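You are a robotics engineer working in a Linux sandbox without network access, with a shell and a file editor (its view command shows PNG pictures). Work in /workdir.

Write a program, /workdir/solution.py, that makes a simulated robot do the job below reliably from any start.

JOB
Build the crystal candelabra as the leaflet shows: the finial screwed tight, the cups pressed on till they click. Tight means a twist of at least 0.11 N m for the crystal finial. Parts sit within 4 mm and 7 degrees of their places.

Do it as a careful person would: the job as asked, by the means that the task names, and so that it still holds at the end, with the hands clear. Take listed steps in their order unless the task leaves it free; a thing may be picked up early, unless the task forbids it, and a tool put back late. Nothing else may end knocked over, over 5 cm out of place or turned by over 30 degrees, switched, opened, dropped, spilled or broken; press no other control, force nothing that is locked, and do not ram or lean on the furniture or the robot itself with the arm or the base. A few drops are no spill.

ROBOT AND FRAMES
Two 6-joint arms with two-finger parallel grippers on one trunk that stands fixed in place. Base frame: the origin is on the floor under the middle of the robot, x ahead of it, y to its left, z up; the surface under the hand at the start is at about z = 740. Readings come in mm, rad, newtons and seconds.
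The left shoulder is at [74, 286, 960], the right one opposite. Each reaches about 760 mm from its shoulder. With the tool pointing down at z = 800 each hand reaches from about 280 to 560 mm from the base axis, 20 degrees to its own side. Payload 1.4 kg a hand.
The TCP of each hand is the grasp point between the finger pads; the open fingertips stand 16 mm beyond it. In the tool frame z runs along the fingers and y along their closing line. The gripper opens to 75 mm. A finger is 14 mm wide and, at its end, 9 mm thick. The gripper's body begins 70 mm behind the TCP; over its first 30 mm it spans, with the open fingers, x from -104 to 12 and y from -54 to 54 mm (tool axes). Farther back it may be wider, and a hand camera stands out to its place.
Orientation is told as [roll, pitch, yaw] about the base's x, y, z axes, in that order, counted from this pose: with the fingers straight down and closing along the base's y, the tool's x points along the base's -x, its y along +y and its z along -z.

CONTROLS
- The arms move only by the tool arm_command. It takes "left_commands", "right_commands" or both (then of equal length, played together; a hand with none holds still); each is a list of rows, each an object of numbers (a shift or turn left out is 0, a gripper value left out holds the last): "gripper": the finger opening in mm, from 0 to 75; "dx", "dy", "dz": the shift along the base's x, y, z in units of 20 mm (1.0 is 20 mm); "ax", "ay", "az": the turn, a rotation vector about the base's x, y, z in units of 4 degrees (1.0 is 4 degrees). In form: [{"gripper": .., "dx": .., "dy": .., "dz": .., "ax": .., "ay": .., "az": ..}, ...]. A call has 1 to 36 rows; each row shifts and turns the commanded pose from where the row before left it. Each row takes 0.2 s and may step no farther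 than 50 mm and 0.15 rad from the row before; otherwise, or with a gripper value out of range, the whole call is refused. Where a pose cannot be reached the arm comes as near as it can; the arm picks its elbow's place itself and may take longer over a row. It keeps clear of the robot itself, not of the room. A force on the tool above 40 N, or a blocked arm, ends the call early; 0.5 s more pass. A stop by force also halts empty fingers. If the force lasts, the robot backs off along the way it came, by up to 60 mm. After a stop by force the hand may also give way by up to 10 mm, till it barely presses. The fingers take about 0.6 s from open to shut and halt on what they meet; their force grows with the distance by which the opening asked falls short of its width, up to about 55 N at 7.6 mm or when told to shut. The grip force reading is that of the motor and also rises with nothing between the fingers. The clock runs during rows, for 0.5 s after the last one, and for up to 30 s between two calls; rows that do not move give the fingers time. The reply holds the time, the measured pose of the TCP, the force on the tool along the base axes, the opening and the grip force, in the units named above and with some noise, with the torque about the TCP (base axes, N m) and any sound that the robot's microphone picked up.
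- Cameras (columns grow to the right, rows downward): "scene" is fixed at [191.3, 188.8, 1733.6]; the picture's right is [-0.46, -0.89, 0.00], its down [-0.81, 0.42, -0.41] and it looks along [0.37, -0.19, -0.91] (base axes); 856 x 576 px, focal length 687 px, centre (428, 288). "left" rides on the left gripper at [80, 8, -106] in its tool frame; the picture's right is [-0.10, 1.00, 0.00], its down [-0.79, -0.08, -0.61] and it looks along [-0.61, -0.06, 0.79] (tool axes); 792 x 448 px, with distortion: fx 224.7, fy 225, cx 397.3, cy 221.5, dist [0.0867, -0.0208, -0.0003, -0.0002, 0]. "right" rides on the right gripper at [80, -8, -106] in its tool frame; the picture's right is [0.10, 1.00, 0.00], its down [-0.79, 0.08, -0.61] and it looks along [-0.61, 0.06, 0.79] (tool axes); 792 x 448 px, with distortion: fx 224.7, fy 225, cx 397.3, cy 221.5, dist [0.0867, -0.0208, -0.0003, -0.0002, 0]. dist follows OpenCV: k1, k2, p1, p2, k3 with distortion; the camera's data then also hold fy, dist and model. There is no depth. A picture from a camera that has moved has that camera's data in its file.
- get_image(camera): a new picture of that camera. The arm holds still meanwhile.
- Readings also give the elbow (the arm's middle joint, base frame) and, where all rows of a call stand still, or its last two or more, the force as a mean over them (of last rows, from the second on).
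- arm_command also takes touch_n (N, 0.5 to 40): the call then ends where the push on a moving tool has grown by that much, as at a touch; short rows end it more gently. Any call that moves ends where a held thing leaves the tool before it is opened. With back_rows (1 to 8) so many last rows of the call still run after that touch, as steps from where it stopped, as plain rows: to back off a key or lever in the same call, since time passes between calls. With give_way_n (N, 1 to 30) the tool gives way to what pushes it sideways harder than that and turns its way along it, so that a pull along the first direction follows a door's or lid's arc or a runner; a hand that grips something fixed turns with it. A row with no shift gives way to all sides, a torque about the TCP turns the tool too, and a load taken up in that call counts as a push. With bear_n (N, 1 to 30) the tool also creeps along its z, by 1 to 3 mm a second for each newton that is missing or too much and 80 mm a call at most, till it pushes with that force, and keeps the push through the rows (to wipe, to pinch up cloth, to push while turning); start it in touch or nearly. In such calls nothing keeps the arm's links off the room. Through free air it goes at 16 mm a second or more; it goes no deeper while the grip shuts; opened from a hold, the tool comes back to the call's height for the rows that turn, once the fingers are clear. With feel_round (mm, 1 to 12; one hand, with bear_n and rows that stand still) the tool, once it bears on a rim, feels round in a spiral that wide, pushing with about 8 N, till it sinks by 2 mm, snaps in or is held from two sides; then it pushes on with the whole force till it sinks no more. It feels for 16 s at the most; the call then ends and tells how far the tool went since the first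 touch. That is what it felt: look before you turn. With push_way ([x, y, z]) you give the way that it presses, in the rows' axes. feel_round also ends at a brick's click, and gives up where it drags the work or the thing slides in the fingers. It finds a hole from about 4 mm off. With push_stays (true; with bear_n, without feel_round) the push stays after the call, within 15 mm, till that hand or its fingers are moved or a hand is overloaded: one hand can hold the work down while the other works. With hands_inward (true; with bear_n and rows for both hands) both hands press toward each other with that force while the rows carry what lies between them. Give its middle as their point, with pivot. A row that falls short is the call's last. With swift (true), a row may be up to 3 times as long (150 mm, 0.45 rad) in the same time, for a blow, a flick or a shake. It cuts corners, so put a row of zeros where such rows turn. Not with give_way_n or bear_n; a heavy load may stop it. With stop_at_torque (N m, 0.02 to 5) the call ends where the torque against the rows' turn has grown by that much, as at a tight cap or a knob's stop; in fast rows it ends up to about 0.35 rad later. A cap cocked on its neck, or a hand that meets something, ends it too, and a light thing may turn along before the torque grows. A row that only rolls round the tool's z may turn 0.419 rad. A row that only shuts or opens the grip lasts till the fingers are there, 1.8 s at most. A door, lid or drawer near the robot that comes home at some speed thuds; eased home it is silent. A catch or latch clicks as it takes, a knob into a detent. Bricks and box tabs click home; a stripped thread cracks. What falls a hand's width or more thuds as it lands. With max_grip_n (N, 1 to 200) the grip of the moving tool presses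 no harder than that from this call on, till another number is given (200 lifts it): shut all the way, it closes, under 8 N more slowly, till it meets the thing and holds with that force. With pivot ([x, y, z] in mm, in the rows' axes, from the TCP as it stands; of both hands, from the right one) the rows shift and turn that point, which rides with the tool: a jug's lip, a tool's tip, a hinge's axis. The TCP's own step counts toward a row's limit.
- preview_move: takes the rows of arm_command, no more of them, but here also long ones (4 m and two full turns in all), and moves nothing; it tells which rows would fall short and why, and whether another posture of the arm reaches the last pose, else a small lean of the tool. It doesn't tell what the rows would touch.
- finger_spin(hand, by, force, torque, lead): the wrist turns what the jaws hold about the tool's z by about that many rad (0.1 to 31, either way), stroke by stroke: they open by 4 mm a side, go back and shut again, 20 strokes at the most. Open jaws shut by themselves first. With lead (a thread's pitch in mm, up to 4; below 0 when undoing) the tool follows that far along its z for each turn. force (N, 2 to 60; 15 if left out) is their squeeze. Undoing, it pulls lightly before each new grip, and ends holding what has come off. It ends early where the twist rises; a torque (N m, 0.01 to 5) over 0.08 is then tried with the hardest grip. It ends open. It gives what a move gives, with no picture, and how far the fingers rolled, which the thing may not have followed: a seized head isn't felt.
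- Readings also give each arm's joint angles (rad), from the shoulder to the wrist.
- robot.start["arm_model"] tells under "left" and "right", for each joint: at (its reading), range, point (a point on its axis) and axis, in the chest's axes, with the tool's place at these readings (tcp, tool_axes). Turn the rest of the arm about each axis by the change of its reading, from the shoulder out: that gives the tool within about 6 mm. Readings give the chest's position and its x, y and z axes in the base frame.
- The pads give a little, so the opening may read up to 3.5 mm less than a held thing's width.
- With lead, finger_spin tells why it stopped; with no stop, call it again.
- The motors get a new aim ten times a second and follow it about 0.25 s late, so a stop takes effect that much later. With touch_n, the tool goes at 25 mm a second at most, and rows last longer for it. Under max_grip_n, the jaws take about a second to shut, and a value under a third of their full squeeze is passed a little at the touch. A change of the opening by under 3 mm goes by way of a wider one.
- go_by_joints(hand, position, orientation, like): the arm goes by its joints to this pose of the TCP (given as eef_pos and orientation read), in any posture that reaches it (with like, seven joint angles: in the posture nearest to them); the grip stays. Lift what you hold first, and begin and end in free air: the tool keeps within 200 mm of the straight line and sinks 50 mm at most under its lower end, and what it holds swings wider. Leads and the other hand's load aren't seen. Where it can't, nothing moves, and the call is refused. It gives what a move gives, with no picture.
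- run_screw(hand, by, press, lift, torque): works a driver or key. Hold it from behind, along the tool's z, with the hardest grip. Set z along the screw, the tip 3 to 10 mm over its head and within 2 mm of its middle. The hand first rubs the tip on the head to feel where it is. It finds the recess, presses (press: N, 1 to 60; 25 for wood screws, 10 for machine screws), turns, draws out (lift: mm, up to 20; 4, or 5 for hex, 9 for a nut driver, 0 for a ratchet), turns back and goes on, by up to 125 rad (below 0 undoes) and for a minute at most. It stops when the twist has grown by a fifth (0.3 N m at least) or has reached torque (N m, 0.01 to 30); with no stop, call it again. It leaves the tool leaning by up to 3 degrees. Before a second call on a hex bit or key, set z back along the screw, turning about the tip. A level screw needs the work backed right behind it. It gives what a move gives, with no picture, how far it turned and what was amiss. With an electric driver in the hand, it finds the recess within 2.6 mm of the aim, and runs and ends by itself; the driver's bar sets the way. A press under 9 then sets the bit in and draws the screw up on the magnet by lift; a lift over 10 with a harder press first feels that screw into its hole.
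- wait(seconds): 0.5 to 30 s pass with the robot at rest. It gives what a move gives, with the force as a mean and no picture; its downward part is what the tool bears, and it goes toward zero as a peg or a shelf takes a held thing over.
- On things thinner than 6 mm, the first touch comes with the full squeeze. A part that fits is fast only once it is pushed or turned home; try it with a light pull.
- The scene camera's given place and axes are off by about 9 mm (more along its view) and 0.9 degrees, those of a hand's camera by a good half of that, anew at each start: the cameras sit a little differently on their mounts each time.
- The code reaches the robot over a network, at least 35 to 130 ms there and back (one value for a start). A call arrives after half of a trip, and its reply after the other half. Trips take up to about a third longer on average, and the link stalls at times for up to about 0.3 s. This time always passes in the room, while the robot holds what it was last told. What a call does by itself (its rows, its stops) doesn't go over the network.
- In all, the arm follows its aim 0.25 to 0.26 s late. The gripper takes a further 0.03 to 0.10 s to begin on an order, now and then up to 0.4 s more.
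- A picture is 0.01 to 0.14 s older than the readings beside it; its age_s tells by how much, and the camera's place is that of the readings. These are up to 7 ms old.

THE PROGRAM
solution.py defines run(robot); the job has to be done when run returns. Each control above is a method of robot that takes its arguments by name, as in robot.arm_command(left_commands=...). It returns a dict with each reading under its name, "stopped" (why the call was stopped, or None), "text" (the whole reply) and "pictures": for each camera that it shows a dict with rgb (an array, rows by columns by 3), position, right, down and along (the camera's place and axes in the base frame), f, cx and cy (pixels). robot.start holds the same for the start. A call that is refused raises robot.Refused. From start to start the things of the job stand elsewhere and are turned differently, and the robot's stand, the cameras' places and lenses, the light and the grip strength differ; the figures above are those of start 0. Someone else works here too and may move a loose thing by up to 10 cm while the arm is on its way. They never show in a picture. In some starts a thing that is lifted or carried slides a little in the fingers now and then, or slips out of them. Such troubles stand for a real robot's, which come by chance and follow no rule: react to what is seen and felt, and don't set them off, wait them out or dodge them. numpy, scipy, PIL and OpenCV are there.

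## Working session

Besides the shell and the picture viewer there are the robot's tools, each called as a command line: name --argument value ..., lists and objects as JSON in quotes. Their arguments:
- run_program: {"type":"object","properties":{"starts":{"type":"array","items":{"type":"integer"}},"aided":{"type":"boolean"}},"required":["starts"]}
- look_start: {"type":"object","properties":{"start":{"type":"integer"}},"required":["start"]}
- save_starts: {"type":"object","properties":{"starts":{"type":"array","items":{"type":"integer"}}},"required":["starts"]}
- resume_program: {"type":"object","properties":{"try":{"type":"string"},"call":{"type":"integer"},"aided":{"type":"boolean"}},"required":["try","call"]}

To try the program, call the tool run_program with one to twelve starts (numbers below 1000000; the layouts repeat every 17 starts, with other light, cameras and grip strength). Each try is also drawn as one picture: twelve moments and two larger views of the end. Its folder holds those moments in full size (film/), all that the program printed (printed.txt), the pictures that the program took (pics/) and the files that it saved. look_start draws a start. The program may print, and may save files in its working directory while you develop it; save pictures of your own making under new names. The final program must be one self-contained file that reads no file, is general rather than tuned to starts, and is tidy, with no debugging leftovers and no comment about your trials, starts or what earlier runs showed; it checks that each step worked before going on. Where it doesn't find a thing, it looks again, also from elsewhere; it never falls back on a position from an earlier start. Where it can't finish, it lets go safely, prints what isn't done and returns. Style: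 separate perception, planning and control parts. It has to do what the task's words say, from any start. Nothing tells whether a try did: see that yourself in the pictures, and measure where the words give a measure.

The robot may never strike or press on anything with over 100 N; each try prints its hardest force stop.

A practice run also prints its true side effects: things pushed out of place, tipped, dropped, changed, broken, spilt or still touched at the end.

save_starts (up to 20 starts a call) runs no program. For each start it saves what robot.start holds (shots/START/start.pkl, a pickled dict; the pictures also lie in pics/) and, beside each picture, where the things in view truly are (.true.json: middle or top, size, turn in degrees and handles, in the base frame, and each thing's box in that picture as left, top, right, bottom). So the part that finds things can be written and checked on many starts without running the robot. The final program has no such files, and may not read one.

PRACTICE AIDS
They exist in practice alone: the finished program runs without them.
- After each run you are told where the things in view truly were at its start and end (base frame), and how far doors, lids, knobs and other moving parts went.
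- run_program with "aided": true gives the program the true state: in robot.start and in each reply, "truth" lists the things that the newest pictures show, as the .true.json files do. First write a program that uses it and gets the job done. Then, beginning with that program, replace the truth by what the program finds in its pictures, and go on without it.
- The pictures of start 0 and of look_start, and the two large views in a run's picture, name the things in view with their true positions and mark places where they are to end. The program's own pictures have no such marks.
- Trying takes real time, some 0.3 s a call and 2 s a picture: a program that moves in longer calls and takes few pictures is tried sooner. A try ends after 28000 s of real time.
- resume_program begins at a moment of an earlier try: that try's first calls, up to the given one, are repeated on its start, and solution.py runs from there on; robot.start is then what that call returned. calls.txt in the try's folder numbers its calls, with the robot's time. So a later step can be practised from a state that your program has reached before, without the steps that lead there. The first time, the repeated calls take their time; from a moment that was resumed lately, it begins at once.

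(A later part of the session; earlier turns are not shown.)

View /workdir/tmp/a.png

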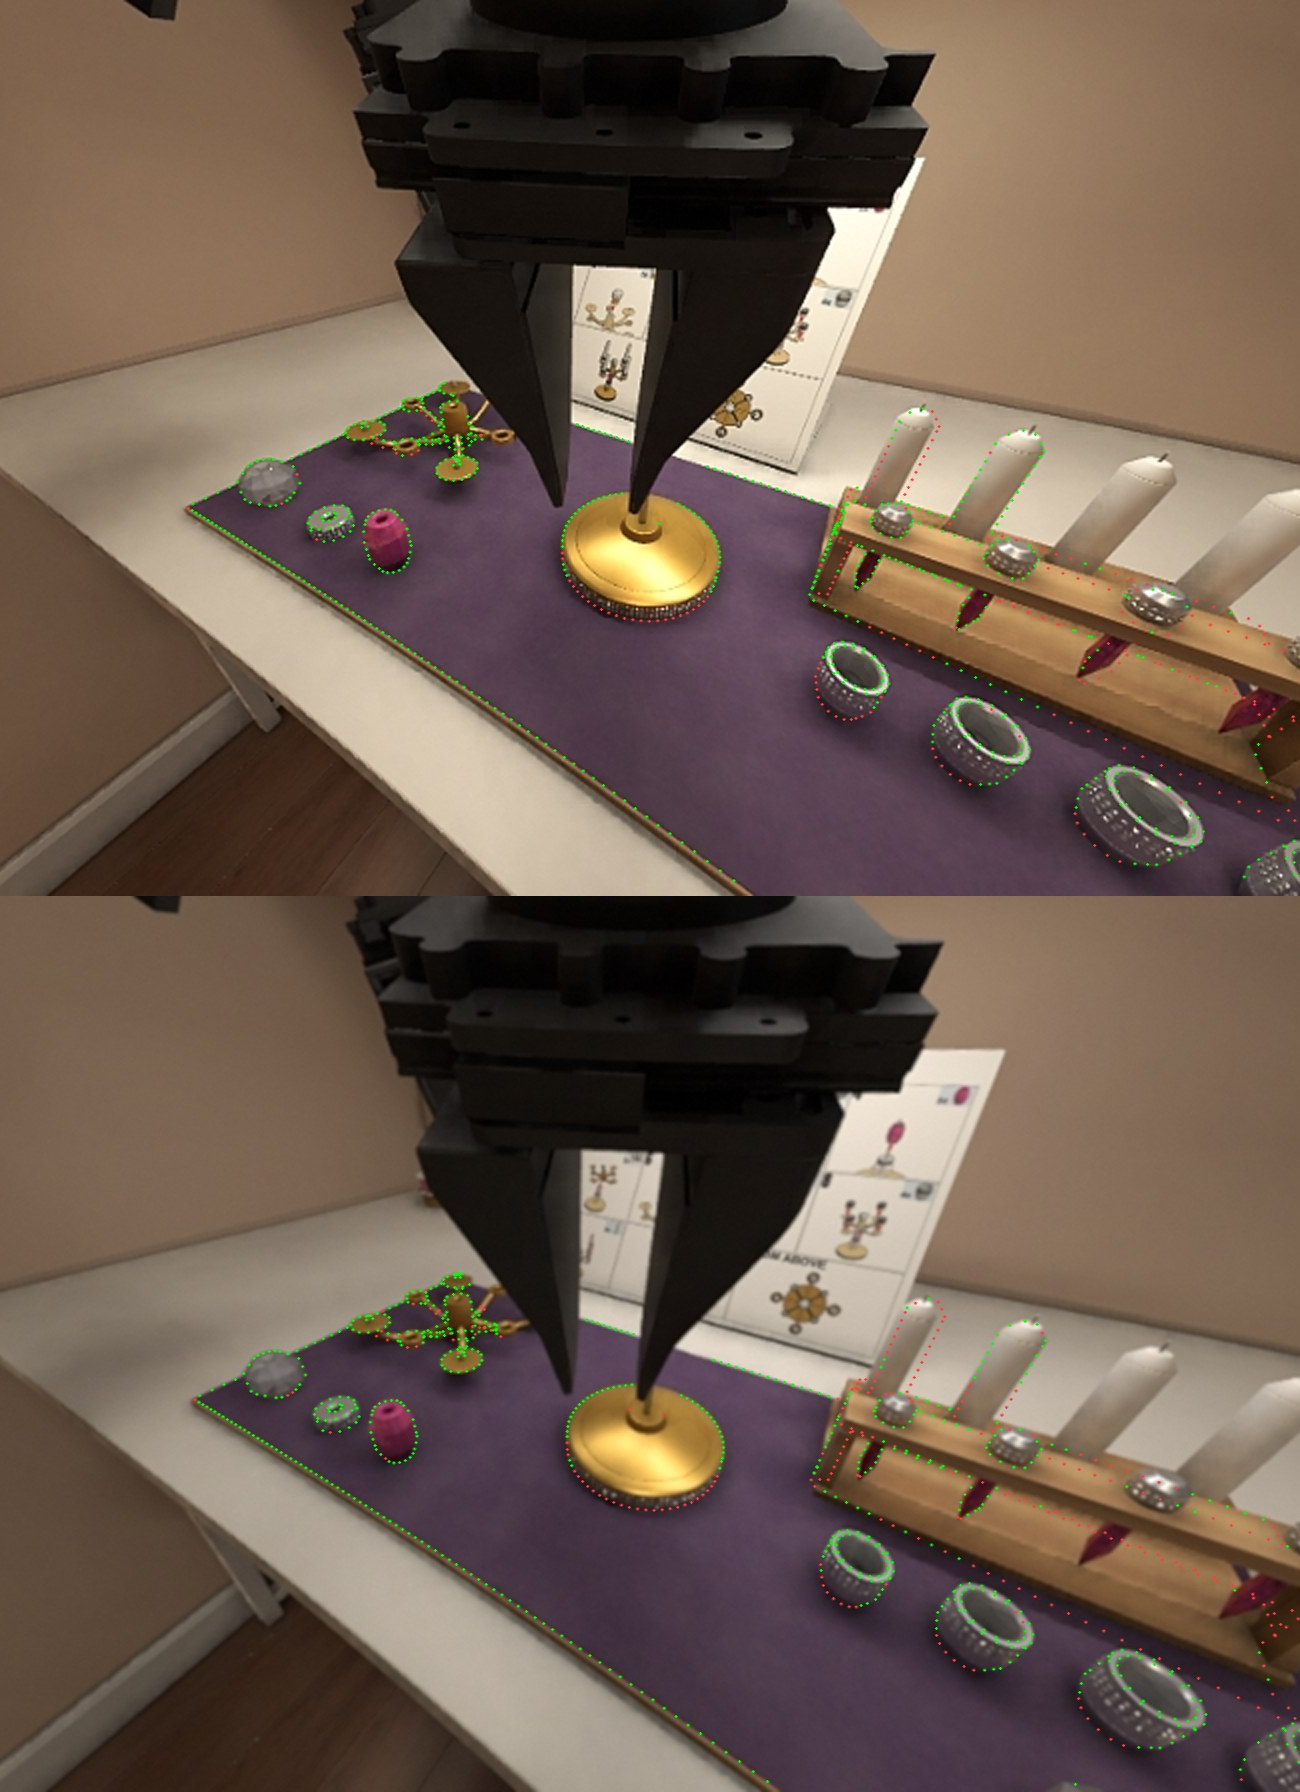

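```bash
cd /workdir && for s in 112 115; do echo "=== $s"; n=$(grep -n "was blocked" runs/032_start$s/dev.log | head -1 | cut -d: -f1); sed -n "$((n-12)),$((n+12))p" runs/032_start$s/dev.log | cut -c1-250; done
```

```text
=== 112
388 t744.5 r n2 d[ 0.3 -1.   0.  -0.   0.  -0.1] at[581.5  -0.5 944. ] lag[ 5.6  6.7 12.4  1.3 -2.1  1.3] F[1.0, 1.0, 2.3] T[-0.05, 0.05, -0.02] w28.0 g39.0   
389 t745.5 r n2 d[ 0.   0.1 -0.   0.  -0.   0. ] at[581.5  -0.5 943.9] lag[ 5.6  6.7 12.3  1.3 -2.   1.3] F[1.3, 0.4, 2.0] T[-0.01, 0.03, -0.02] w28.0 g39.2   
390 t746.4 r n2 d[-1.5  2.5  0.  -0.   0.   0.3] at[580.2   1.2 944.2] lag[ 5.8  5.9 12.6  1.3 -2.   1.1] F[1.1, 0.5, 1.6] T[0.0, 0.01, 0.02] w28.0 g39.3   
391 t747.4 r n2 d[-1.1  1.2  0.  -0.   0.   0.2] at[579.9   1.6 944. ] lag[ 6.6  5.1 12.4  1.2 -2.   1.1] F[0.9, -0.6, 1.4] T[0.01, -0.05, 0.01] w28.0 g38.8   
392 t748.4 r n2 d[-1.4  0.   0.  -0.1  0.1  0.1] at[579.7   1.8 944.1] lag[ 7.8  5.3 12.5  1.3 -2.2  0.9] F[1.6, 1.5, 2.0] T[-0.01, 0.02, 0.0] w28.0 g39.0   
393 t749.4 r n2 d[-1.9 -0.9  0.  -0.1  0.1  0. ] at[576.6  -0.2 939.8] lag[ 6.6  4.2  8.2  1.  -1.8  1. ] F[2.0, 1.0, 1.0] T[-0.01, 0.04, 0.02] w28.0 g38.9   
394 t750.5 r n2 d[ 3.5 -0.8 -2.1  0.  -0.  -0.2] at[577.   -1.  939.1] lag[ 3.6  4.2  9.6  1.  -1.8  1.1] F[-1.4, -0.9, 0.1] T[0.0, -0.03, 0.03] w28.0 g38.6   
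395 t751.5 r n2 d[ 2.3 -1.6 -1.   0.  -0.  -0.2] at[578.3  -1.9 936.1] lag[ 2.6  4.8  7.6  0.9 -1.5  1.3] F[-1.3, -0.4, -0.4] T[0.03, 0.0, -0.02] w28.0 g39.3   
## entered [-2.4 -1.  -5.5]
396 t752.9 r n4 d[-11.5  -6.3 -25.   -2.4   4.1   0.2] at[578.2  -2.  934.6] lag[14.  11.  31.1  3.2 -5.1  1.3] F[1.1, -0.1, 3.7] T[0.01, 0.01, -0.02] w28.0 g38.7   
397 t754.3 r n4 d[-12.6  -7.  -23.3  -2.3   4.1   0.2] at[577.6  -1.2 933.2] lag[26.  18.8 53.   5.3 -8.9  1. ] F[1.8, 0.6, 5.7] T[-0.02, 0.02, 0.0] w28.0 g39.4   
398 t755.6 r n4 d[-13.6  -7.7 -21.6  -2.3   4.    0.2] at[577.3  -1.5 931.7] lag[ 39.3  26.1  73.1   7.7 -12.7   0.9] F[2.8, 2.3, 8.6] T[-0.02, 0.08, 0.03] w28.0 g38.9   
399 t757.5 r n4 d[-14.7  -8.2 -20.4  -2.3   4.1   0.1] at[578.8  -1.1 935.9] lag[ 55.5  34.8  97.6  10.2 -17.4   0.6] F[-1.0, -0.3, 2.1] T[0.01, 0.01, -0.01] w28.0 g39.1  stopped in row 4 (right hand): the arm was blocked; the commanded pose is now t
## A step did not work: the right hand stopped: stopped in row 4 (right hand): the arm was blocked; the commanded pose is now the measured one.
400 t758.6 l n0 d[0. 0. 0. 0. 0. 0.] at[497.1 107.3 988.2] lag[ 7.3 -1.6  3.6  0.3 -1.8  0.4] F[0.0, 0.2, 0.0] T[0.0, -0.01, 0.02] w74.6 g0.1 {'seconds': 0.5}  ['stops so far: 1']
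400 t758.6 r n0 d[0. 0. 0. 0. 0. 0.] at[578.6  -1.1 935.8] lag[ 55.3  34.8  97.5  10.2 -17.3   0.6] F[-2.2, -0.1, 1.9] T[-0.01, 0.0, -0.01] w28.0 g39.1 {'seconds': 0.5}  ['stops so far: 1']
401 t760.6 r n7 d[-0.9 -0.3 32.1  0.2 -0.1  0.1] at[574.9  -2.9 957. ] lag[ -3.   -1.5 -11.   -1.1   1.6   0.1] F[-0.3, -1.4, -0.9] T[0.0, 0.0, 0.0] w28.0 g39.2   ['stops so far: 1']
402 t763.8 r n11 d[  4.2  -4.6 -11.   -1.5  -0.9  45.6] at[578.7  -5.8 951.3] lag[-3.5  0.2 -5.7 -1.2  0.2 -0. ] F[-5.5, -1.5, -2.4] T[-0.01, -0.02, -0.02] w28.0 g39.2   ['stops so far: 1']
  LOOK 60 cpu2.1 l q0.73/901 d[ 0.5  0.2  0.2 -0.1 -0.1 -0. ] r q0.68/839 d[-0.8  0.6  0.7 -0.3 -0.1 -0.1]
     foot 0.67/50 0.84/4 moved[ 0.3  0.2 -0.  -0.  -0.1  0. ] +-[0.2 0.5 0.  0.1 0.1 0. ] at[498.5  -9.3 752.3] lean0.9 [([500.0, -2.0, 838.0], 176.0, 0)]
     candle cup 0.76/31 0.75/116 moved[ 1.2  1.8 -0.2  4.9 -4.2  0.3] +-[0.2 0.4 0.1 0.4 0.4 0. ] at[579.5 -13.4 921.6] lean4.8 err[ 1.3  0.4 -0.8] true[580.0, -7.0, 934.0] tilt8 yaw-172.0
     crown 0.74/323 0.71/410 moved[-0.2  0.  -0.3 -0.   0.  -0.1] +-[0.1 0.2 0.1 0.1 0.1 0.1] at[497.6  -9.6 877. ] lean0.1 err[0.4 1.1 0.4] true[500.0, -3.0, 894.0] tilt0 yaw178.0
405 t768.3 r n7 d[-0.7  2.9 -8.4 -4.9  4.1  0.2] at[579.5  -4.9 941.7] lag[-2.  -1.9 -6.9 -1.   0.4  0.2] F[1.9, 0.9, -0.3] T[0.01, -0.01, 0.03] w28.0 g39.8   ['stops so far: 1']
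406 t769.3 r n2 d[ 2.9  2.8  4.4  0.4 -0.9  0.1] at[581.5  -2.5 942.1] lag[ -2.9  -2.3 -10.9  -1.3   0.8   0.1] F[3.0, 0.0, 1.1] T[-0.01, 0.03, 0.02] w28.0 g38.9   ['stops so far: 1']
407 t770.4 r n2 d[ 0.9  0.5  7.6  0.4 -0.8  0. ] at[581.8  -3.4 947.2] lag[ -3.5  -3.7 -13.4  -1.5   1.5   0.1] F[-6.2, -2.8, -2.8] T[0.0, -0.03, -0.01] w28.0 g39.2   ['stops so far: 1']
=== 115
393 t724.7 r n2 d[ 1.4  0.  -0.   0.1 -0.1 -0.1] at[579.7  -9.7 926.1] lag[-6.4 -2.3 16.  -0.3 -0.4  0.9] F[-8.3, -4.3, 2.8] T[0.0, 0.03, 0.02] w27.5 g31.0   
394 t725.6 r n2 d[ 0.6  0.6 -0.   0.  -0.1  0. ] at[580.1  -9.5 926.3] lag[-6.6 -2.7 16.3 -0.3 -0.3  0.9] F[-5.9, -2.8, 3.6] T[0.01, 0.02, -0.03] w27.5 g30.9   
395 t726.6 r n2 d[-1.3  2.7 -0.   0.  -0.   0.3] at[579.5  -7.5 926.3] lag[-5.9 -3.4 16.3 -0.3 -0.3  0.8] F[-5.6, -2.3, 3.5] T[-0.07, 0.04, -0.02] w27.5 g31.9   
396 t727.6 r n2 d[-2.8  0.7  2.1  0.  -0.   0.2] at[579.1  -7.2 926.3] lag[-3.5 -3.8 14.1 -0.3 -0.3  0.7] F[-3.2, -2.3, 3.7] T[-0.03, -0.02, -0.02] w27.5 g31.7   
397 t728.6 r n2 d[-2.1  0.3  1.1 -0.   0.   0.1] at[578.6  -6.6 926.6] lag[-1.9 -3.5 13.3 -0.2 -0.6  0.7] F[-1.0, -1.7, 4.3] T[-0.01, 0.02, 0.02] w27.5 g31.3   
398 t729.5 r n2 d[-2.1 -0.9  0.  -0.1  0.2  0. ] at[578.3  -6.6 926.4] lag[-0.1 -2.6 13.1  0.1 -1.1  0.7] F[-1.7, -0.8, 2.7] T[-0.03, 0.03, 0.01] w27.5 g30.8   
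399 t730.5 r n2 d[-1.1 -3.7  0.  -0.1  0.2 -0.3] at[578.4  -7.8 925.9] lag[ 1.1 -0.1 12.6  0.3 -1.4  0.9] F[-0.4, 0.2, 2.5] T[-0.03, 0.01, -0.04] w27.5 g31.4   
400 t731.5 r n2 d[-0.7 -3.9  0.  -0.1  0.2 -0.3] at[578.5 -10.3 922.5] lag[ 1.8  1.3  9.2  0.2 -1.5  1. ] F[-1.1, -0.6, -0.4] T[0.01, 0.03, -0.03] w27.5 g31.7   
## entered [-0.4 -0.4 -3.9]
401 t733.0 r n4 d[-11.6  -6.5 -23.7  -2.2   4.   -0. ] at[578.4 -10.2 920.1] lag[13.4  7.9 30.5  2.6 -5.2  1. ] F[4.0, 2.1, 4.7] T[-0.06, 0.08, -0.02] w27.5 g31.7   
402 t734.4 r n4 d[-12.8  -7.2 -22.3  -2.2   3.9  -0. ] at[577.7 -10.1 918.5] lag[25.4 15.1 51.1  4.7 -8.9  0.9] F[0.7, 1.4, 6.8] T[0.02, 0.01, 0.01] w27.5 g31.4   
403 t735.9 r n4 d[-13.7  -7.7 -20.9  -2.2   3.9  -0. ] at[577.4 -10.1 917.8] lag[ 38.8  22.8  71.3   7.  -12.9   1.1] F[2.2, 1.3, 10.5] T[-0.01, 0.07, 0.0] w27.5 g31.5   
404 t737.7 r n4 d[-14.6  -8.2 -19.2  -2.2   3.9  -0. ] at[579.3  -9.4 921.1] lag[ 55.3  31.7  93.8   9.3 -17.    0.9] F[-1.5, 0.5, 2.2] T[0.01, 0.02, -0.01] w27.5 g31.5  stopped in row 4 (right hand): the arm was blocked; the commanded pose is now th
## A step did not work: the right hand stopped: stopped in row 4 (right hand): the arm was blocked; the commanded pose is now the measured one.
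405 t738.8 l n0 d[0. 0. 0. 0. 0. 0.] at[489.2 108.1 982.1] lag[ 1.9  0.9 -0.6  0.1 -0.1  0.2] F[-0.3, 0.2, 0.0] T[0.01, -0.02, -0.01] w74.9 g0.1 {'seconds': 0.5}  ['stops so far: 1']
405 t738.8 r n0 d[0. 0. 0. 0. 0. 0.] at[579.1  -9.4 921. ] lag[ 55.1  31.7  93.7   9.4 -17.    1. ] F[-1.9, -1.0, 1.5] T[0.02, 0.02, 0.01] w27.5 g31.2 {'seconds': 0.5}  ['stops so far: 1']
406 t740.5 r n6 d[-0.7 -0.3 31.1  0.2 -0.2  0.1] at[574.3 -13.3 939.9] lag[ -4.3  -3.6 -12.3  -1.    1.8   0. ] F[5.0, 3.3, -0.3] T[-0.03, 0.03, -0.02] w27.5 g31.6   ['stops so far: 1']
407 t743.4 r n9 d[ 0.9 -3.8 -7.6  1.1 -0.5 34.1] at[575.2 -14.  939.9] lag[-4.3 -0.4 -4.7 -1.3  0.3 -0.1] F[-2.7, -1.9, -1.7] T[0.02, -0.07, -0.01] w27.5 g30.7   ['stops so far: 1']
  LOOK 62 cpu2.9 l q0.71/861 d[ 0.2  0.2  0.1 -0.1 -0.1  0. ] r q0.71/906 d[-0.8  1.   0.5 -0.2 -0.  -0.2]
     foot 0.59/59 0.85/14 moved[ 1.1 -0.9  0.  -0.1 -0.1 -0. ] +-[0.2 0.5 0.  0.1 0.1 0. ] at[496.3  -6.3 748.2] lean0.3 [([495.0, -7.0, 838.0], -91.0, 0)]
     candle cup 0.65/31 0.73/100 moved[ 0.3  1.2 -1.   1.2  2.1  0. ] +-[0.3 0.5 0.1 0.4 0.5 0. ] at[576.1  -8.5 916.9] lean2.9 err[ 0.8 -0.5 -1.3] true[575.0, -9.0, 934.0] tilt6 yaw171.0
     crown 0.74/303 0.73/416 moved[ 0.   0.1 -0.  -0.   0.1  2.5] +-[0.1 0.2 0.1 0.1 0.1 0.1] at[496.8  -6.3 872.5] lean0.0 err[-0.3 -0.4  0. ] true[496.0, -7.0, 894.0] tilt0 yaw-89.0
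410 t748.1 r n5 d[ 0.5  5.  -0.2 -0.8 -3.3 -0.1] at[576.1 -12.3 935. ] lag[-3.9 -3.8 -9.4 -0.9  1.7 -0. ] F[0.4, -0.9, 0.1] T[0.03, 0.05, -0.02] w27.5 g31.2   ['stops so far: 1']
411 t749.1 r n2 d[ 4.3  4.6 -2.8  0.2 -0.4  0.2] at[579.1  -6.7 938.3] lag[-5.1 -2.8 -3.3 -0.8  1.1  0.2] F[-1.5, -0.6, -1.8] T[0.01, 0.03, 0.01] w27.5 g31.5   ['stops so far: 1']
412 t750.1 r n2 d[-0.2 -3.3 -4.9 -0.3  0.6 -0.3] at[580.7  -9.  935.1] lag[-3.4 -1.8 -1.7 -0.9  0.4 -0. ] F[-2.5, -0.7, 0.2] T[-0.04, -0.01, -0.03] w27.5 g31.1   ['stops so far: 1']
```

```bash
cd /workdir && cat > brief.py <<'EOF'
import sys,re
# compact view of a dev.log: brief.py RUN FROM TO (call numbers)
run,a,b=sys.argv[1],int(sys.argv[2]),int(sys.argv[3]); cur=0
import glob
for l in open(glob.glob(f'/workdir/runs/{run}*/dev.log')[0] if '_' in run else run):
    m=re.match(r'(\d+) t([\d.]+) (\w) n(\d+) d\[(.*?)\] at\[(.*?)\] lag\[(.*?)\] F\[(.*?)\] T\[(.*?)\] w(\S+) g(\S+)(.*)',l)
    if m:
        cur=int(m[1]); f=lambda s,k=3:' '.join(s.split()[:k])
        l=f"{m[1]}{m[3]} n{m[4]} d {f(m[5])} at {f(m[6])} lag {f(m[7])} Fz {m[8].split()[-1]} w{m[10]}{re.sub(r'.stops so far: \d+.','',m[12]).replace('[]','').rstrip()[:150]}"
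    elif l.startswith('     ') and 'LOW' not in l:
        if not any(k in l for k in sys.argv[4:]) and sys.argv[4:]: continue
        l=re.sub(r' \+-\[.*?\]','',l)
    elif l.startswith('  LOOK'): l=re.sub(r' cpu\S+| d\[.*?\]','',l)
    if a<=cur<=b: print(re.sub(r' +',' ',l.rstrip()))
EOF
python3 brief.py 032_start115 370 470 cup
```

```text
370r n2 d -3.8 -2.5 -3.4 at 455.2 -150.8 770.4 lag 0.7 0.1 4.9 Fz 0.5 w48.5
371r n1 d 0. 0. 0. at 453.7 -150.8 769.1 lag -0.8 0.1 3.6 Fz 0.3 w27.8 {'max_grip_n': 40.0}
372r n6 d 1.1 0.5 33. at 451.7 -150.9 797. lag -3.9 -0.6 -1.5 Fz -1.3 w27.8
 LOOK 59 r q0.64/897
 candle cup 0.62/98 moved[-0.2 0.1 0. -0.4 0.3 0. ] at[ 453.5 -151.9 775.8] lean1.4 err[ 1. -0.8 -0.4] true[451.0, -151.0, 792.0] tilt1 yaw-179.0
374l n6 d 146.3 59. 0. at 488.3 108.2 982. lag 1. 1. -0.7 Fz -1.5 w74.9
375r n22 d 127.1 141.3 148.5 at 579.4 -10. 949.7 lag -3.3 -1. 2.7 Fz -1.6 w27.5
 LOOK 60 l q0.73/860 r q0.72/707
 candle cup 0.73/13 0.79/95 moved[-1.2 -0.9 0.3 -2.8 7.2 0.1] at[580.2 -7.3 928.1] lean7.5 err[ 0.7 0.4 -0.2] true[580.0, -7.0, 944.0] tilt0 yaw136.0
378r n8 d -4.5 -0.1 -4.1 at 576.4 -11.2 940. lag -1.8 -2.1 -2.9 Fz 1.5 w27.5
379r n2 d 2.3 3.3 -5.5 at 577.6 -9.2 940.6 lag -2.9 -3.4 3.2 Fz 0.3 w27.5
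380r n2 d -0.2 0.3 -3. at 578.4 -8.9 937.2 lag -1.8 -3.5 2.8 Fz 0.5 w27.5
381r n2 d -1.8 -0.6 -5. at 578.3 -9.1 933.6 lag -0.1 -3. 4.1 Fz 0.5 w27.5
 LOOK 61 l q0.73/857 r q0.69/835
 candle cup 0.56/13 0.72/97 moved[-0.4 -0.2 0.1 0.4 0.1 0. ] at[581.3 -8. 912.3] lean0.4 err[0. 0.2 0.2] true[580.0, -8.0, 928.0] tilt8 yaw137.0
## enter
384r n2 d -0.3 0.4 -3. at 577.2 -8.4 930.5 lag -1. -2.7 4. Fz -0.6 w27.5
385r n2 d 1.4 0.5 -1.5 at 577.1 -8.3 928. lag -2.5 -3.1 3. Fz -1.0 w27.5
386r n2 d 1.8 -1.6 -3. at 577.7 -9.2 927.3 lag -3.7 -2.4 5.3 Fz 0.4 w27.5
387r n2 d 1.6 -1.2 -3. at 577.8 -8.9 927.5 lag -5.2 -0.8 8.5 Fz 1.5 w27.5
388r n2 d 1. -0.5 -3. at 578.7 -10.2 927.1 lag -5.3 -1.6 11.1 Fz 1.2 w27.5
389r n2 d 0.4 0.4 -3. at 578.7 -10.1 927. lag -5.7 -1.9 14. Fz 3.7 w27.5
390r n2 d 0.3 0.4 -3. at 578.9 -10.1 926.7 lag -5.8 -2.3 16.6 Fz 4.1 w27.5
391r n2 d 0.1 0.2 -0. at 579. -9.8 927.1 lag -5.8 -2.2 17. Fz 4.7 w27.5
392r n2 d -0.1 0.2 0. at 578.9 -9.7 926.6 lag -5.8 -2.3 16.5 Fz 3.9 w27.5
393r n2 d 1.4 0. -0. at 579.7 -9.7 926.1 lag -6.4 -2.3 16. Fz 2.8 w27.5
394r n2 d 0.6 0.6 -0. at 580.1 -9.5 926.3 lag -6.6 -2.7 16.3 Fz 3.6 w27.5
395r n2 d -1.3 2.7 -0. at 579.5 -7.5 926.3 lag -5.9 -3.4 16.3 Fz 3.5 w27.5
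396r n2 d -2.8 0.7 2.1 at 579.1 -7.2 926.3 lag -3.5 -3.8 14.1 Fz 3.7 w27.5
397r n2 d -2.1 0.3 1.1 at 578.6 -6.6 926.6 lag -1.9 -3.5 13.3 Fz 4.3 w27.5
398r n2 d -2.1 -0.9 0. at 578.3 -6.6 926.4 lag -0.1 -2.6 13.1 Fz 2.7 w27.5
399r n2 d -1.1 -3.7 0. at 578.4 -7.8 925.9 lag 1.1 -0.1 12.6 Fz 2.5 w27.5
400r n2 d -0.7 -3.9 0. at 578.5 -10.3 922.5 lag 1.8 1.3 9.2 Fz -0.4 w27.5
## entered [-0.4 -0.4 -3.9]
401r n4 d -11.6 -6.5 -23.7 at 578.4 -10.2 920.1 lag 13.4 7.9 30.5 Fz 4.7 w27.5
402r n4 d -12.8 -7.2 -22.3 at 577.7 -10.1 918.5 lag 25.4 15.1 51.1 Fz 6.8 w27.5
403r n4 d -13.7 -7.7 -20.9 at 577.4 -10.1 917.8 lag 38.8 22.8 71.3 Fz 10.5 w27.5
404r n4 d -14.6 -8.2 -19.2 at 579.3 -9.4 921.1 lag 55.3 31.7 93.8 Fz 2.2 w27.5 stopped in row 4 (right hand): the arm was blocked; the commanded pose is now the measured one [, 'stopped in row 4 (right hand): the arm was blocke
## A step did not work: the right hand stopped: stopped in row 4 (right hand): the arm was blocked; the commanded pose is now the measured one.
405l n0 d 0. 0. 0. at 489.2 108.1 982.1 lag 1.9 0.9 -0.6 Fz 0.0 w74.9 {'seconds': 0.5}
405r n0 d 0. 0. 0. at 579.1 -9.4 921. lag 55.1 31.7 93.7 Fz 1.5 w27.5 {'seconds': 0.5}
406r n6 d -0.7 -0.3 31.1 at 574.3 -13.3 939.9 lag -4.3 -3.6 -12.3 Fz -0.3 w27.5
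407r n9 d 0.9 -3.8 -7.6 at 575.2 -14. 939.9 lag -4.3 -0.4 -4.7 Fz -1.7 w27.5
 LOOK 62 l q0.71/861 r q0.71/906
 candle cup 0.65/31 0.73/100 moved[ 0.3 1.2 -1. 1.2 2.1 0. ] at[576.1 -8.5 916.9] lean2.9 err[ 0.8 -0.5 -1.3] true[575.0, -9.0, 934.0] tilt6 yaw171.0
410r n5 d 0.5 5. -0.2 at 576.1 -12.3 935. lag -3.9 -3.8 -9.4 Fz 0.1 w27.5
411r n2 d 4.3 4.6 -2.8 at 579.1 -6.7 938.3 lag -5.1 -2.8 -3.3 Fz -1.8 w27.5
412r n2 d -0.2 -3.3 -4.9 at 580.7 -9. 935.1 lag -3.4 -1.8 -1.7 Fz 0.2 w27.5
 LOOK 63 l q0.72/861 r q0.71/922
 candle cup 0.66/30 0.74/101 moved[-0.2 -0.3 0.1 0.1 0.2 0. ] at[582.8 -4.5 912.2] lean0.9 err[ 0.5 0. -0.9] true[581.0, -5.0, 929.0] tilt8 yaw171.0
## enter
415r n2 d -1.4 -0.5 -4.2 at 579.8 -9.9 930.7 lag -2.9 -2.2 -1.9 Fz 1.2 w27.5
416r n2 d 0.2 2.6 1.9 at 580. -8.4 929.8 lag -2.9 -3.3 -4.6 Fz -0.6 w27.5
417r n2 d -1.2 1.2 2.9 at 579.3 -8. 929.8 lag -2.4 -4.1 -7.6 Fz -0.4 w27.5
418r n2 d -0.2 0.6 -0. at 579.1 -7.6 929.8 lag -2.4 -4.2 -7.6 Fz -0.1 w27.5
419r n2 d 0.8 0.5 -3.2 at 579. -7.1 929.9 lag -3.3 -4.2 -4.2 Fz 0.8 w27.5
420r n2 d 1.5 -2. -2.4 at 579.3 -7.6 929.6 lag -4.5 -2.7 -2.1 Fz 0.6 w27.5
421r n2 d 0.8 -1.4 -2.8 at 580.1 -8.6 929.6 lag -4.5 -2.3 0.7 Fz 1.3 w27.5
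422r n2 d 0. -0.6 -3. at 580. -8.5 929.4 lag -4.7 -1.7 3.5 Fz 1.5 w27.5
423r n2 d 0. -0.4 -3. at 580.3 -9. 929.1 lag -4.4 -1.7 6.2 Fz 1.0 w27.5
424r n2 d -0.1 -0.2 -3. at 580.6 -8.8 928.6 lag -4. -1.3 8.6 Fz 2.3 w27.5
425r n2 d -1.5 -0.8 2.4 at 579.1 -10.1 922.3 lag -4. -1.8 -0.1 Fz -0.1 w27.5
## entered [-1.1 -1. -5.8]
426r n4 d -9.4 -6.3 -21.7 at 579.4 -10.2 920.9 lag 5.7 4.4 20.2 Fz 4.3 w27.5
427r n4 d -10.3 -6.7 -20.7 at 579.3 -10.9 919.6 lag 15.9 10.4 39.6 Fz 5.4 w27.5
428r n3 d -11.2 -7.1 -19.5 at 578.8 -10.3 918.7 lag 26.6 18.1 58.2 Fz 9.4 w27.5
429r n3 d -11.9 -7.6 -18.2 at 578. -10.5 917.2 lag 37.7 25.5 75. Fz 13.4 w27.5
430r n7 d 42.8 27.7 80.2 at 579.4 -9.4 923.2 lag -3.7 -1.1 0.8 Fz 1.6 w27.5
## A step did not work: the cup does not click.
431l n0 d 0. 0. 0. at 489.2 108.2 982.1 lag 1.9 1. -0.6 Fz -0.9 w74.9 {'seconds': 0.5}
431r n0 d 0. 0. 0. at 579.4 -9.5 922.8 lag -3.7 -1.2 0.4 Fz 0.4 w27.5 {'seconds': 0.5}
432r n5 d -5.1 -1. 23.3 at 575.5 -11.3 938.4 lag -2.5 -2.1 -7.3 Fz -2.0 w27.5
433l n7 d -33. -37.9 3.2 at 457.4 69.8 984.7 lag 3.1 0.6 -1.2 Fz 0.6 w74.9
434r n5 d 1.5 -2.1 -0. at 575.8 -11.8 941.3 lag -3.7 -0.5 -4.4 Fz -0.8 w27.5
 LOOK 64 l q0.75/949 r q0.71/970
 candle cup 0.68/27 0.73/100 moved[-0.1 0.2 -0. 0.3 -0.3 0. ] at[576.9 -5.8 917.9] lean1.1 err[ 0.6 0.3 -1.3] true[575.0, -7.0, 935.0] tilt7 yaw-176.0
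437r n1 d 2.5 -0.6 -6.6 at 577.3 -13.3 936.1 lag -4.7 -1.4 -3. Fz 0.2 w27.5
438r n2 d 2.5 5.3 -0.2 at 581.1 -9.3 931.1 lag -3.4 -2.7 -7.8 Fz 1.0 w27.5
439r n2 d -1.9 0.5 6.3 at 579.4 -10.4 934. lag -3.2 -4.3 -11.1 Fz 1.0 w27.5
 LOOK 65 l q0.76/940 r q0.71/980
 candle cup 0.70/27 0.70/100 moved[-0. 0.2 -0.2 -0.2 0. -0. ] at[581.4 -5.3 909.7] lean1.2 err[-0. 0.7 -1.5] true[580.0, -7.0, 927.0] tilt7 yaw-176.0
## enter
442r n2 d 1.6 1.4 -5.3 at 579.7 -8.7 932.5 lag -4.4 -4. -7.3 Fz -0.3 w27.5
443r n2 d 0.3 -0. -3. at 580.3 -8.2 932.5 lag -4.1 -3.5 -4.4 Fz -0.7 w27.5
444r n2 d -0.5 -2.8 -5.4 at 581.1 -9.6 929.6 lag -2.8 -2.1 -1.8 Fz 0.5 w27.5
445r n2 d 0. -1.7 -3.7 at 580.5 -10.8 927.6 lag -3.4 -1.6 -0.2 Fz -1.3 w27.5
446r n2 d 1.7 0.9 -0.6 at 580.7 -10.5 927.5 lag -5. -2.2 0.3 Fz 0.7 w27.5
447r n2 d 0.4 0.5 -2.9 at 580.2 -10.2 927.8 lag -5.8 -2.4 3.5 Fz 3.5 w27.5
448r n2 d -0.4 2.4 -3. at 580. -9. 927.3 lag -5.6 -3.6 6. Fz 1.2 w27.5
449r n2 d 0.3 0.4 -0. at 580. -9. 927.3 lag -5.9 -4. 6. Fz 2.1 w27.5
450r n2 d 0.3 0.4 -0. at 580. -9. 927.2 lag -6.2 -4.4 5.9 Fz 1.8 w27.5
451r n2 d 1.6 0.4 -0. at 580.2 -8.9 927.3 lag -7.7 -4.7 6. Fz 2.6 w27.5
452r n2 d 1.1 1.4 -0. at 580.2 -8.8 927.2 lag -8.8 -6. 6. Fz 2.8 w27.5
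453r n2 d 0.8 1.6 -0. at 580.2 -8.2 927.2 lag -9.6 -7. 6. Fz 3.6 w27.5
454r n2 d 0.1 1.2 -0. at 580.4 -8. 927.6 lag -9.4 -8. 6.4 Fz 6.1 w27.5
455r n2 d -1.8 0.3 2.5 at 580.1 -8. 927.4 lag -7.9 -8.3 3.7 Fz 4.0 w27.5
456r n2 d -1.5 -0.1 1.2 at 580. -8. 927.5 lag -6.6 -8.2 2.6 Fz 3.1 w27.5
457r n2 d -0.4 -2.9 0. at 580.2 -8.3 922.6 lag -6. -5.7 -2.3 Fz 0.4 w27.5
## entered [-0.5 0.9 -6.4]
458r n3 d -7. -5.9 -20.1 at 580. -8.4 921.3 lag 0.9 0.1 16.5 Fz 3.0 w27.5
459r n3 d -7.8 -6.3 -19.3 at 580. -8.8 920.6 lag 8.7 6. 35.1 Fz 8.0 w27.5
460r n3 d -8.8 -6.6 -18.6 at 579.9 -9.1 919.2 lag 17.4 12.3 52.3 Fz 9.7 w27.5
461r n3 d -9.3 -6.9 -17.4 at 579.7 -9.4 918.5 lag 26.5 18.9 69. Fz 12.9 w27.5
462r n7 d 32.9 25.7 75.4 at 580.1 -7.9 922.1 lag -6.1 -5.3 -2.8 Fz -0.5 w27.5
## A step did not work: the cup does not click.
463l n0 d 0. 0. 0. at 457.2 70.2 984. lag 2.9 1. -1.9 Fz 0.1 w74.9 {'seconds': 0.5}
463r n0 d 0. 0. 0. at 580.1 -7.8 922.6 lag -6.1 -5.2 -2.3 Fz 1.2 w27.5 {'seconds': 0.5}
464r n6 d -6.1 -5.2 24.5 at 576.4 -9.6 944.1 lag -3.7 -1.8 -5.4 Fz -1.4 w27.5
465l n8 d -1.6 225.2 -52.6 at 454.1 293.7 933. lag 1.3 -0.8 -0.3 Fz -0.7 w19.5
 LOOK 66 l q0.74/640
467l n10 d -106.5 -263.1 6.8 at 348.1 33.3 940.1 lag 1.8 1.9 0. Fz 0.1 w19.5
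 LOOK 67 l q0.75/634
469l n10 d 149.2 129.4 37.6 at 498.3 163.1 979.7 lag 2.8 2.3 2. Fz -2.8 w19.5
 LOOK 68 l q0.71/748
```

```bash
cd /workdir && cat > scan.py <<'EOF'
import sys,re,glob,numpy as np
rows=[]
for f in sorted(sum([glob.glob(f'/workdir/runs/{r}_*/dev.log') for r in sys.argv[1:]],[])):
    look=None
    for l in open(f):
        if l.startswith('  LOOK'): look=int(l.split()[1])
        m=re.match(r'     (\D+?) ([\d./ ]+) moved\[(.*?)\] \+-\[.*?\] at\[(.*?)\] lean(\S+) err\[(.*?)\] true\[(.*?)\] tilt(\S+)',l)
        if m:
            mv=np.array(m[3].split(),float); err=np.array(m[6].split(),float); lean=float(m[5]); tilt=float(m[8])
            if lean>90: lean=180-lean
            if tilt>90: tilt=180-tilt
            rows.append((m[1],lean,tilt,err))
            if abs(lean-tilt)>3 or np.linalg.norm(mv[:3])>4.5 or np.linalg.norm(mv[3:5])>3 or np.linalg.norm(err)>3:
                print(f.split('/')[-2][-3:],look,m[1].split()[-1],m[2],'mv',m[3].split(),'z',m[4].split()[-1],'lean',lean,'true',tilt,'err',err)
print(len(rows))
EOF
python3 scan.py 029 032 | sed "s/', '/ /g; s/'//g; s/  */ /g" | cut -c1-170 | awk '{k=$1" "$3; c[k]++; if(c[k]<=4) print}' | head -90
```

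```text
rt4 73 cup 0.71/112 mv [0.1 0.3 -0. 0. 0. 0.] z 747.3 lean 0.0 true 0.0 err [-118. -255.7 -151. ]
rt4 74 cup 0.70/121 mv [-0.1 -0.6 1. -0.5 0.2 -0.] z 773.8 lean 0.8 true 0.0 err [-118.7 -256.8 -124.5]
rt4 75 cup 0.81/15 0.76/120 mv [0.4 0.3 -0.2 -0.1 -0. 0.] z 925.3 lean 0.5 true 0.0 err [-80.1 -83.3 27. ]
rt4 76 cup 0.81/15 0.76/120 mv [0.1 0. -0.1 -0.1 0.1 0.] z 909.6 lean 0.8 true 0.0 err [-84.3 -85.2 11.3]
rt4 93 candle 0.76/89 mv [-1.8 2.1 0. 0. 0. 0.] z 755.1 lean 0.6 true 0.0 err [ 1.2 3.2 -0.2]
rt4 94 candle 0.75/85 mv [2.6 -1.1 1.2 -0.5 -0.7 -0.] z 802.3 lean 1.2 true 1.0 err [ 1.9 3.3 -0. ]
rt4 99 candle 0.69/86 mv [2.8 -0.8 0.8 -0.3 -0.5 -0.] z 801.7 lean 1.4 true 1.0 err [ 4. -0.7 -0.6]
109 56 drop 0.75/36 mv [3.3 3.6 0. 0. 0. 0.] z 758.5 lean 0.5 true 0.0 err [0.8 5.2 0.2]
109 66 drop 0.76/44 mv [-5.7 0.1 -0. 0. 0. 0.] z 758.5 lean 0.6 true 0.0 err [ 1.2 -2. 0.2]
109 71 drop 0.76/44 mv [-1.1 -1.6 -0. 0. 0. 0.] z 758.4 lean 1.0 true 0.0 err [ 1.6 -3.9 0.1]
109 81 cup 0.70/113 mv [0. -0.1 -0. 0. 0. 0.] z 746.3 lean 0.0 true 0.0 err [ 0.5 -3.5 0. ]
109 82 cup 0.72/112 mv [-0.5 -0.6 -0.2 -0.1 -0.2 0.] z 773.8 lean 0.9 true 1.0 err [ 0.6 -4. 0.5]
109 86 cup 0.73/105 mv [-0.1 0.1 0. 0. 0. 0.] z 746.3 lean 0.0 true 0.0 err [-122.2 -253.8 -151. ]
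109 87 cup 0.73/108 mv [-0. -0.2 0.7 -0.8 0.1 0.] z 773.8 lean 1.5 true 0.0 err [-125.5 -253.8 -123.6]
109 101 candle 0.62/78 mv [-2.1 4.7 -0. 0. 0. 0.] z 746.3 lean 0.0 true 0.0 err [-0.9 -1.2 -8. ]
109 102 candle 0.82/27 mv [-0.9 -0.2 0. -0.2 -0.1 -0.] z 768.7 lean 1.1 true 1.0 err [-0. -0.3 -9.6]
109 103 candle 0.61/30 0.64/76 mv [-0.5 -0.1 -2.2 -0.1 0.7 0.] z 944.9 lean 1.5 true 1.0 err [ -0. -1.1 -12.5]
109 104 candle 0.65/29 0.67/72 mv [0.3 0.4 1.8 0. -0.1 -0.] z 938.3 lean 0.7 true 0.0 err [ 0.2 -0.5 -11. ]
112 30 crown 0.72/260 mv [0.3 0.5 -0. 0.2 -0.1 -0.5] z 874.5 lean 0.4 true 0.0 err [-0.6 1.5 -3.1]
112 31 crown 0.72/265 mv [0.1 0.2 0. 0.1 -0. -2.7] z 874.5 lean 0.4 true 0.0 err [-0.5 2.9 -2. ]
112 32 crown 0.73/344 mv [1.3 0.9 -0.8 -0.1 -0.2 -32.3] z 873.8 lean 0.3 true 0.0 err [ 1.7 2.8 -2.8]
112 33 crown 0.73/316 mv [1. 0.3 0.1 -0. -0.3 -37.3] z 873.9 lean 0.3 true 0.0 err [ 3.5 4.2 -2.7]
112 35 finial 0.71/44 0.71/67 mv [3.7 2.5 -0.8 -0.2 0.1 -0.] z 920.4 lean 1.0 true 0.0 err [ 1.9 1.8 -0.4]
112 36 drop 0.69/30 mv [1. -0.5 0. 0. 0. 0.] z 764.3 lean 0.5 true 0.0 err [ 2.4 2.7 -0. ]
112 37 drop 0.78/63 mv [1.7 2.7 -2.4 -0.8 0.7 -0.] z 842.8 lean 1.2 true 0.0 err [ 3.6 3.3 -1.5]
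112 42 drop 0.76/63 mv [1. -0.2 -1.7 -0.2 0.5 -0.] z 844.9 lean 0.4 true 0.0 err [ 2.9 1.4 -1.4]
112 47 drop 0.80/61 mv [3. 0.3 -2.1 0.1 0.3 -0.] z 842.9 lean 0.6 true 0.0 err [ 3.7 2. -1.4]
112 58 cup 0.71/16 0.74/115 mv [-2.5 -0.4 0.6 -0.3 8.4 0.3] z 931.4 lean 8.0 true 2.0 err [-0.2 0.4 1. ]
112 59 cup 0.76/12 0.72/115 mv [0.5 0.1 -0.4 -0.2 0.1 0.] z 919.7 lean 0.5 true 9.0 err [1.6 0.6 0.4]
112 60 cup 0.76/31 0.75/116 mv [1.2 1.8 -0.2 4.9 -4.2 0.3] z 921.6 lean 4.8 true 8.0 err [ 1.3 0.4 -0.8]
112 65 cup 0.00/0 0.75/102 mv [1.5 2. -1.4 -1.8 0.9 0.] z 919.8 lean 3.0 true 0.0 err [ 2.9 3.5 -1.5]
112 84 candle 0.69/63 mv [0.5 -0.6 -0.2 -0.3 -0.1 -0.] z 799.4 lean 1.2 true 2.0 err [ 3.2 -0.4 0.1]
112 89 candle 0.67/75 mv [5.1 -2.9 -0.7 -4. -7.2 -0.] z 798.4 lean 6.6 true 2.0 err [-0.3 3.2 -1.3]
112 90 candle 0.61/25 0.64/95 mv [-2.6 -1.2 1.9 0.1 1.6 -0.] z 949.2 lean 2.9 true 10.0 err [-2.2 -1.6 0.9]
112 91 candle 0.61/25 0.69/95 mv [0.3 -0. -0.2 -0.2 0.1 0.] z 939.6 lean 1.2 true 8.0 err [-1.7 -1.4 0.3]
113 6 bead 0.79/87 mv [-0.7 0.1 -1.7 0.1 0.3 -0.] z 770.7 lean 0.5 true 0.0 err [ 3.4 0.8 -0.4]
113 13 bead 0.68/76 mv [-3.8 -11.3 8.1 -27.2 43.7 59.6] z 755.2 lean 49.0 true 48.0 err [ 4.1 0.6 -0.8]
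113 14 bead 0.76/66 mv [-5. 1.8 -0. -0. 0. -15.2] z 755.2 lean 49.0 true 48.0 err [ 1.9 0.5 -0.8]
113 28 spacer 0.72/67 mv [0.5 -1. 3.6 -0.4 -0.6 0.] z 775. lean 0.7 true 0.0 err [1. 0.2 3.4]
113 90 cup 0.68/115 mv [-0. 0.2 0. 0. 0. 0.] z 747.2 lean 0.0 true 0.0 err [-127.1 -253.4 -151. ]
113 91 cup 0.71/126 mv [-0.2 -0.4 0.2 0. -0. -0.] z 769. lean 0.8 true 0.0 err [-128. -254.3 -129.2]
113 92 cup 0.81/15 0.77/125 mv [0.2 0.1 -0. -0.1 -0.3 0.] z 921.7 lean 0.4 true 0.0 err [-84.4 -80.3 23.5]
113 93 cup 0.81/15 0.77/125 mv [-0. 0. -0.1 -0. 0.1 0.] z 912.2 lean 0.7 true 0.0 err [-89.5 -82.2 14. ]
113 106 candle 0.71/100 mv [4.1 -0. 0.4 -0.2 -7.3 -0.] z 798.7 lean 6.4 true 1.0 err [-4.8 0.7 0.2]
113 107 candle 0.47/29 0.76/98 mv [0.9 0.9 -1.6 -0.1 0. 0.] z 943. lean 0.7 true 9.0 err [-0.1 -2.4 -1.2]
113 108 candle 0.53/29 0.71/105 mv [-1.1 -1.1 1.2 -0.1 0.2 0.] z 935.5 lean 0.8 true 9.0 err [-1.1 -3.4 0.3]
113 115 candle 0.72/93 mv [-1.7 -3.6 0. 0. 0. 0.] z 755.1 lean 0.5 true 0.0 err [-3.3 -4.4 -0. ]
114 11 spacer 0.73/70 mv [1.8 -0.7 0.5 -0.3 -0.9 0.] z 771.8 lean 0.6 true 0.0 err [ 3.1 -0.3 0.9]
114 25 finial 0.78/66 mv [14.7 43.3 -0. 0. 0. 0.] z 746.4 lean 0.0 true 0.0 err [-1.3 0. 0.5]
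114 26 finial 0.78/70 mv [5.4 19.3 0. 0. 0. 0.] z 746.4 lean 0.0 true 0.0 err [-0.9 0.4 0.5]
114 28 finial 0.77/72 mv [-0.9 0.3 1.4 0.1 -0. -0.] z 771.8 lean 0.9 true 1.0 err [-2.8 1.1 0.9]
114 51 drop 0.76/44 mv [0.5 -0.1 0. 0. 0. 0.] z 758.6 lean 0.7 true 0.0 err [-4.7 2. 0.2]
114 52 drop 0.82/62 mv [1.2 -1.2 -1.8 -0.7 0.6 -0.] z 839.5 lean 1.4 true 0.0 err [-2.8 2. 0.1]
114 56 drop 0.75/44 mv [-4. 0.8 -0. 0. 0. 0.] z 758.8 lean 1.6 true 0.0 err [-3.8 1.2 0.4]
114 57 drop 0.83/64 mv [0.7 -0.4 -1.4 -0.6 -0.6 0.] z 838.4 lean 1.2 true 1.0 err [-4. 1.7 0. ]
114 71 cup 0.74/106 mv [0.3 0.3 -0. 0. 0. 0.] z 746.4 lean 0.0 true 0.0 err [-124.6 -249.3 -151. ]
114 72 cup 0.70/112 mv [-0.1 -0.1 -0.3 -0.4 -0.2 0.] z 772.5 lean 0.8 true 0.0 err [-124.8 -251. -125. ]
114 73 cup 0.80/18 0.78/112 mv [-0.1 -0.1 0.1 -0.1 0.2 -0.] z 922.7 lean 0.1 true 0.0 err [-85.9 -80.5 25.3]
114 74 cup 0.71/16 0.78/112 mv [-0.3 -0.3 0.2 0. -0. 0.] z 910.7 lean 0.5 true 0.0 err [-87.6 -79.9 13.3]
114 91 candle 0.67/82 mv [-2.7 4.6 0. 0. 0. 0.] z 754.4 lean 1.1 true 0.0 err [-3.2 7.2 0. ]
114 92 candle 0.77/65 mv [0.9 -0.6 1.3 -0.4 -0.1 -0.] z 799.1 lean 2.3 true 3.0 err [-3.9 7.9 2.6]
114 96 candle 0.72/85 mv [-3.9 -3.2 0. 0. 0. 0.] z 754.5 lean 1.8 true 0.0 err [-3.2 -1. 0. ]
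114 97 candle 0.76/64 mv [0.5 0.6 1.1 0.3 -0.2 0.] z 797.5 lean 2.1 true 1.0 err [-2.8 -0.5 1.1]
115 7 bead 0.81/79 0.81/20 mv [0.5 -0.3 -8.8 0.1 0.2 -0.] z 940.8 lean 0.1 true 1.0 err [ 0.5 0.4 -0.3]
115 49 drop 0.79/63 mv [1.6 0.2 -1.3 -0.2 0.4 0.] z 842.2 lean 0.6 true 0.0 err [ 3.5 0.8 -0.9]
115 54 drop 0.78/60 mv [0.3 -0.2 -0.5 -0.3 -0. 0.] z 843.8 lean 0.4 true 1.0 err [ 3.6 0.6 -0.3]
115 60 cup 0.73/13 0.79/95 mv [-1.2 -0.9 0.3 -2.8 7.2 0.1] z 928.1 lean 7.5 true 0.0 err [ 0.7 0.4 -0.2]
115 61 cup 0.56/13 0.72/97 mv [-0.4 -0.2 0.1 0.4 0.1 0.] z 912.3 lean 0.4 true 8.0 err [0. 0.2 0.2]
115 62 cup 0.65/31 0.73/100 mv [0.3 1.2 -1. 1.2 2.1 0.] z 916.9 lean 2.9 true 6.0 err [ 0.8 -0.5 -1.3]
115 63 cup 0.66/30 0.74/101 mv [-0.2 -0.3 0.1 0.1 0.2 0.] z 912.2 lean 0.9 true 8.0 err [ 0.5 0. -0.9]
115 91 candle 0.73/59 mv [0.5 -0.2 0.1 -0.2 -0.5 -0.] z 797.2 lean 0.9 true 2.0 err [ 3. 1.2 -0. ]
115 95 candle 0.74/79 mv [0.8 -0.7 -0. 0. 0. 0.] z 756.1 lean 0.5 true 0.0 err [ 3.3 0.6 -0.1]
115 96 candle 0.73/63 mv [-0.1 -1.2 0.3 -1.3 -0.4 -0.] z 797.3 lean 1.1 true 2.0 err [3.4 0.3 0.1]
115 106 candle 0.76/58 mv [1.5 -0.3 1.3 -0.1 -0.6 0.] z 798.9 lean 0.5 true 1.0 err [4. 1.6 0.7]
116 5 bead 0.83/91 mv [0.4 0.3 0. 0. 0. 0.] z 747.5 lean 0.0 true 0.0 err [ 4.5 1.1 -0. ]
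116 6 bead 0.82/96 mv [-1.6 0.3 -1.5 0.1 0.1 -0.] z 771.1 lean 0.9 true 1.0 err [ 3.7 0.9 -0.4]
116 10 spacer 0.77/84 mv [0.4 -0.1 -0. 0. 0. 0.] z 747.5 lean 0.0 true 0.0 err [3.8 0.8 0.5]
116 11 spacer 0.75/79 mv [2.5 -0.6 -0. -0.1 -0.4 0.] z 772.6 lean 0.1 true 0.0 err [4.7 1.4 0.6]
116 20 crown 0.75/541 mv [-0.1 -0. -0. 0. -0. 0.] z 747.5 lean 0.0 true 0.0 err [ 3.1 -0.9 -0.2]
116 21 crown 0.72/760 mv [-0.4 -0.1 0.1 -0.1 -0. 0.] z 773.2 lean 0.3 true 0.0 err [ 3.8 -0.2 0.5]
116 25 finial 0.76/72 mv [0.6 -0.2 0. 0. 0. 0.] z 747.5 lean 0.0 true 0.0 err [-2.7 1.5 0.5]
116 26 finial 0.77/69 mv [1.1 0.2 0.8 0.3 -0. -0.] z 772.6 lean 0.4 true 0.0 err [-3.1 2.4 0.7]
116 42 drop 0.74/42 mv [0.6 -0.4 0. 0. 0. 0.] z 759.5 lean 0.5 true 0.0 err [-3.5 -0.4 0.1]
116 43 drop 0.82/61 mv [0.9 0.2 -0.7 0.1 0.2 -0.] z 842.4 lean 1.1 true 0.0 err [-3.4 -0.2 -1.1]
116 47 drop 0.77/41 mv [-0.9 -0.1 -0. 0. 0. 0.] z 759.7 lean 1.2 true 0.0 err [-6.3 0.2 0.2]
116 48 drop 0.76/63 mv [0.4 -0.7 -0.4 -0.3 0.2 -0.] z 842. lean 1.8 true 0.0 err [-7.3 0.4 -0.5]
116 63 cup 0.72/100 mv [0.7 1.5 -1. -0.6 0.3 0.] z 772.4 lean 0.7 true 0.0 err [-2.5 1.6 -1.1]
116 67 cup 0.71/103 mv [0.3 0.2 -0. 0. 0. 0.] z 747.5 lean 0.0 true 0.0 err [-128.4 -248.3 -151. ]
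116 68 cup 0.72/106 mv [-0.2 -0.5 0.5 -0.2 0.1 0.] z 772.7 lean 0.9 true 0.0 err [-127.7 -249.2 -125.7]
116 69 cup 0.80/16 0.79/104 mv [0.2 0.2 -0.2 -0.5 0.5 -0.] z 924.8 lean 0.6 true 0.0 err [-82.9 -82.6 26.4]
```

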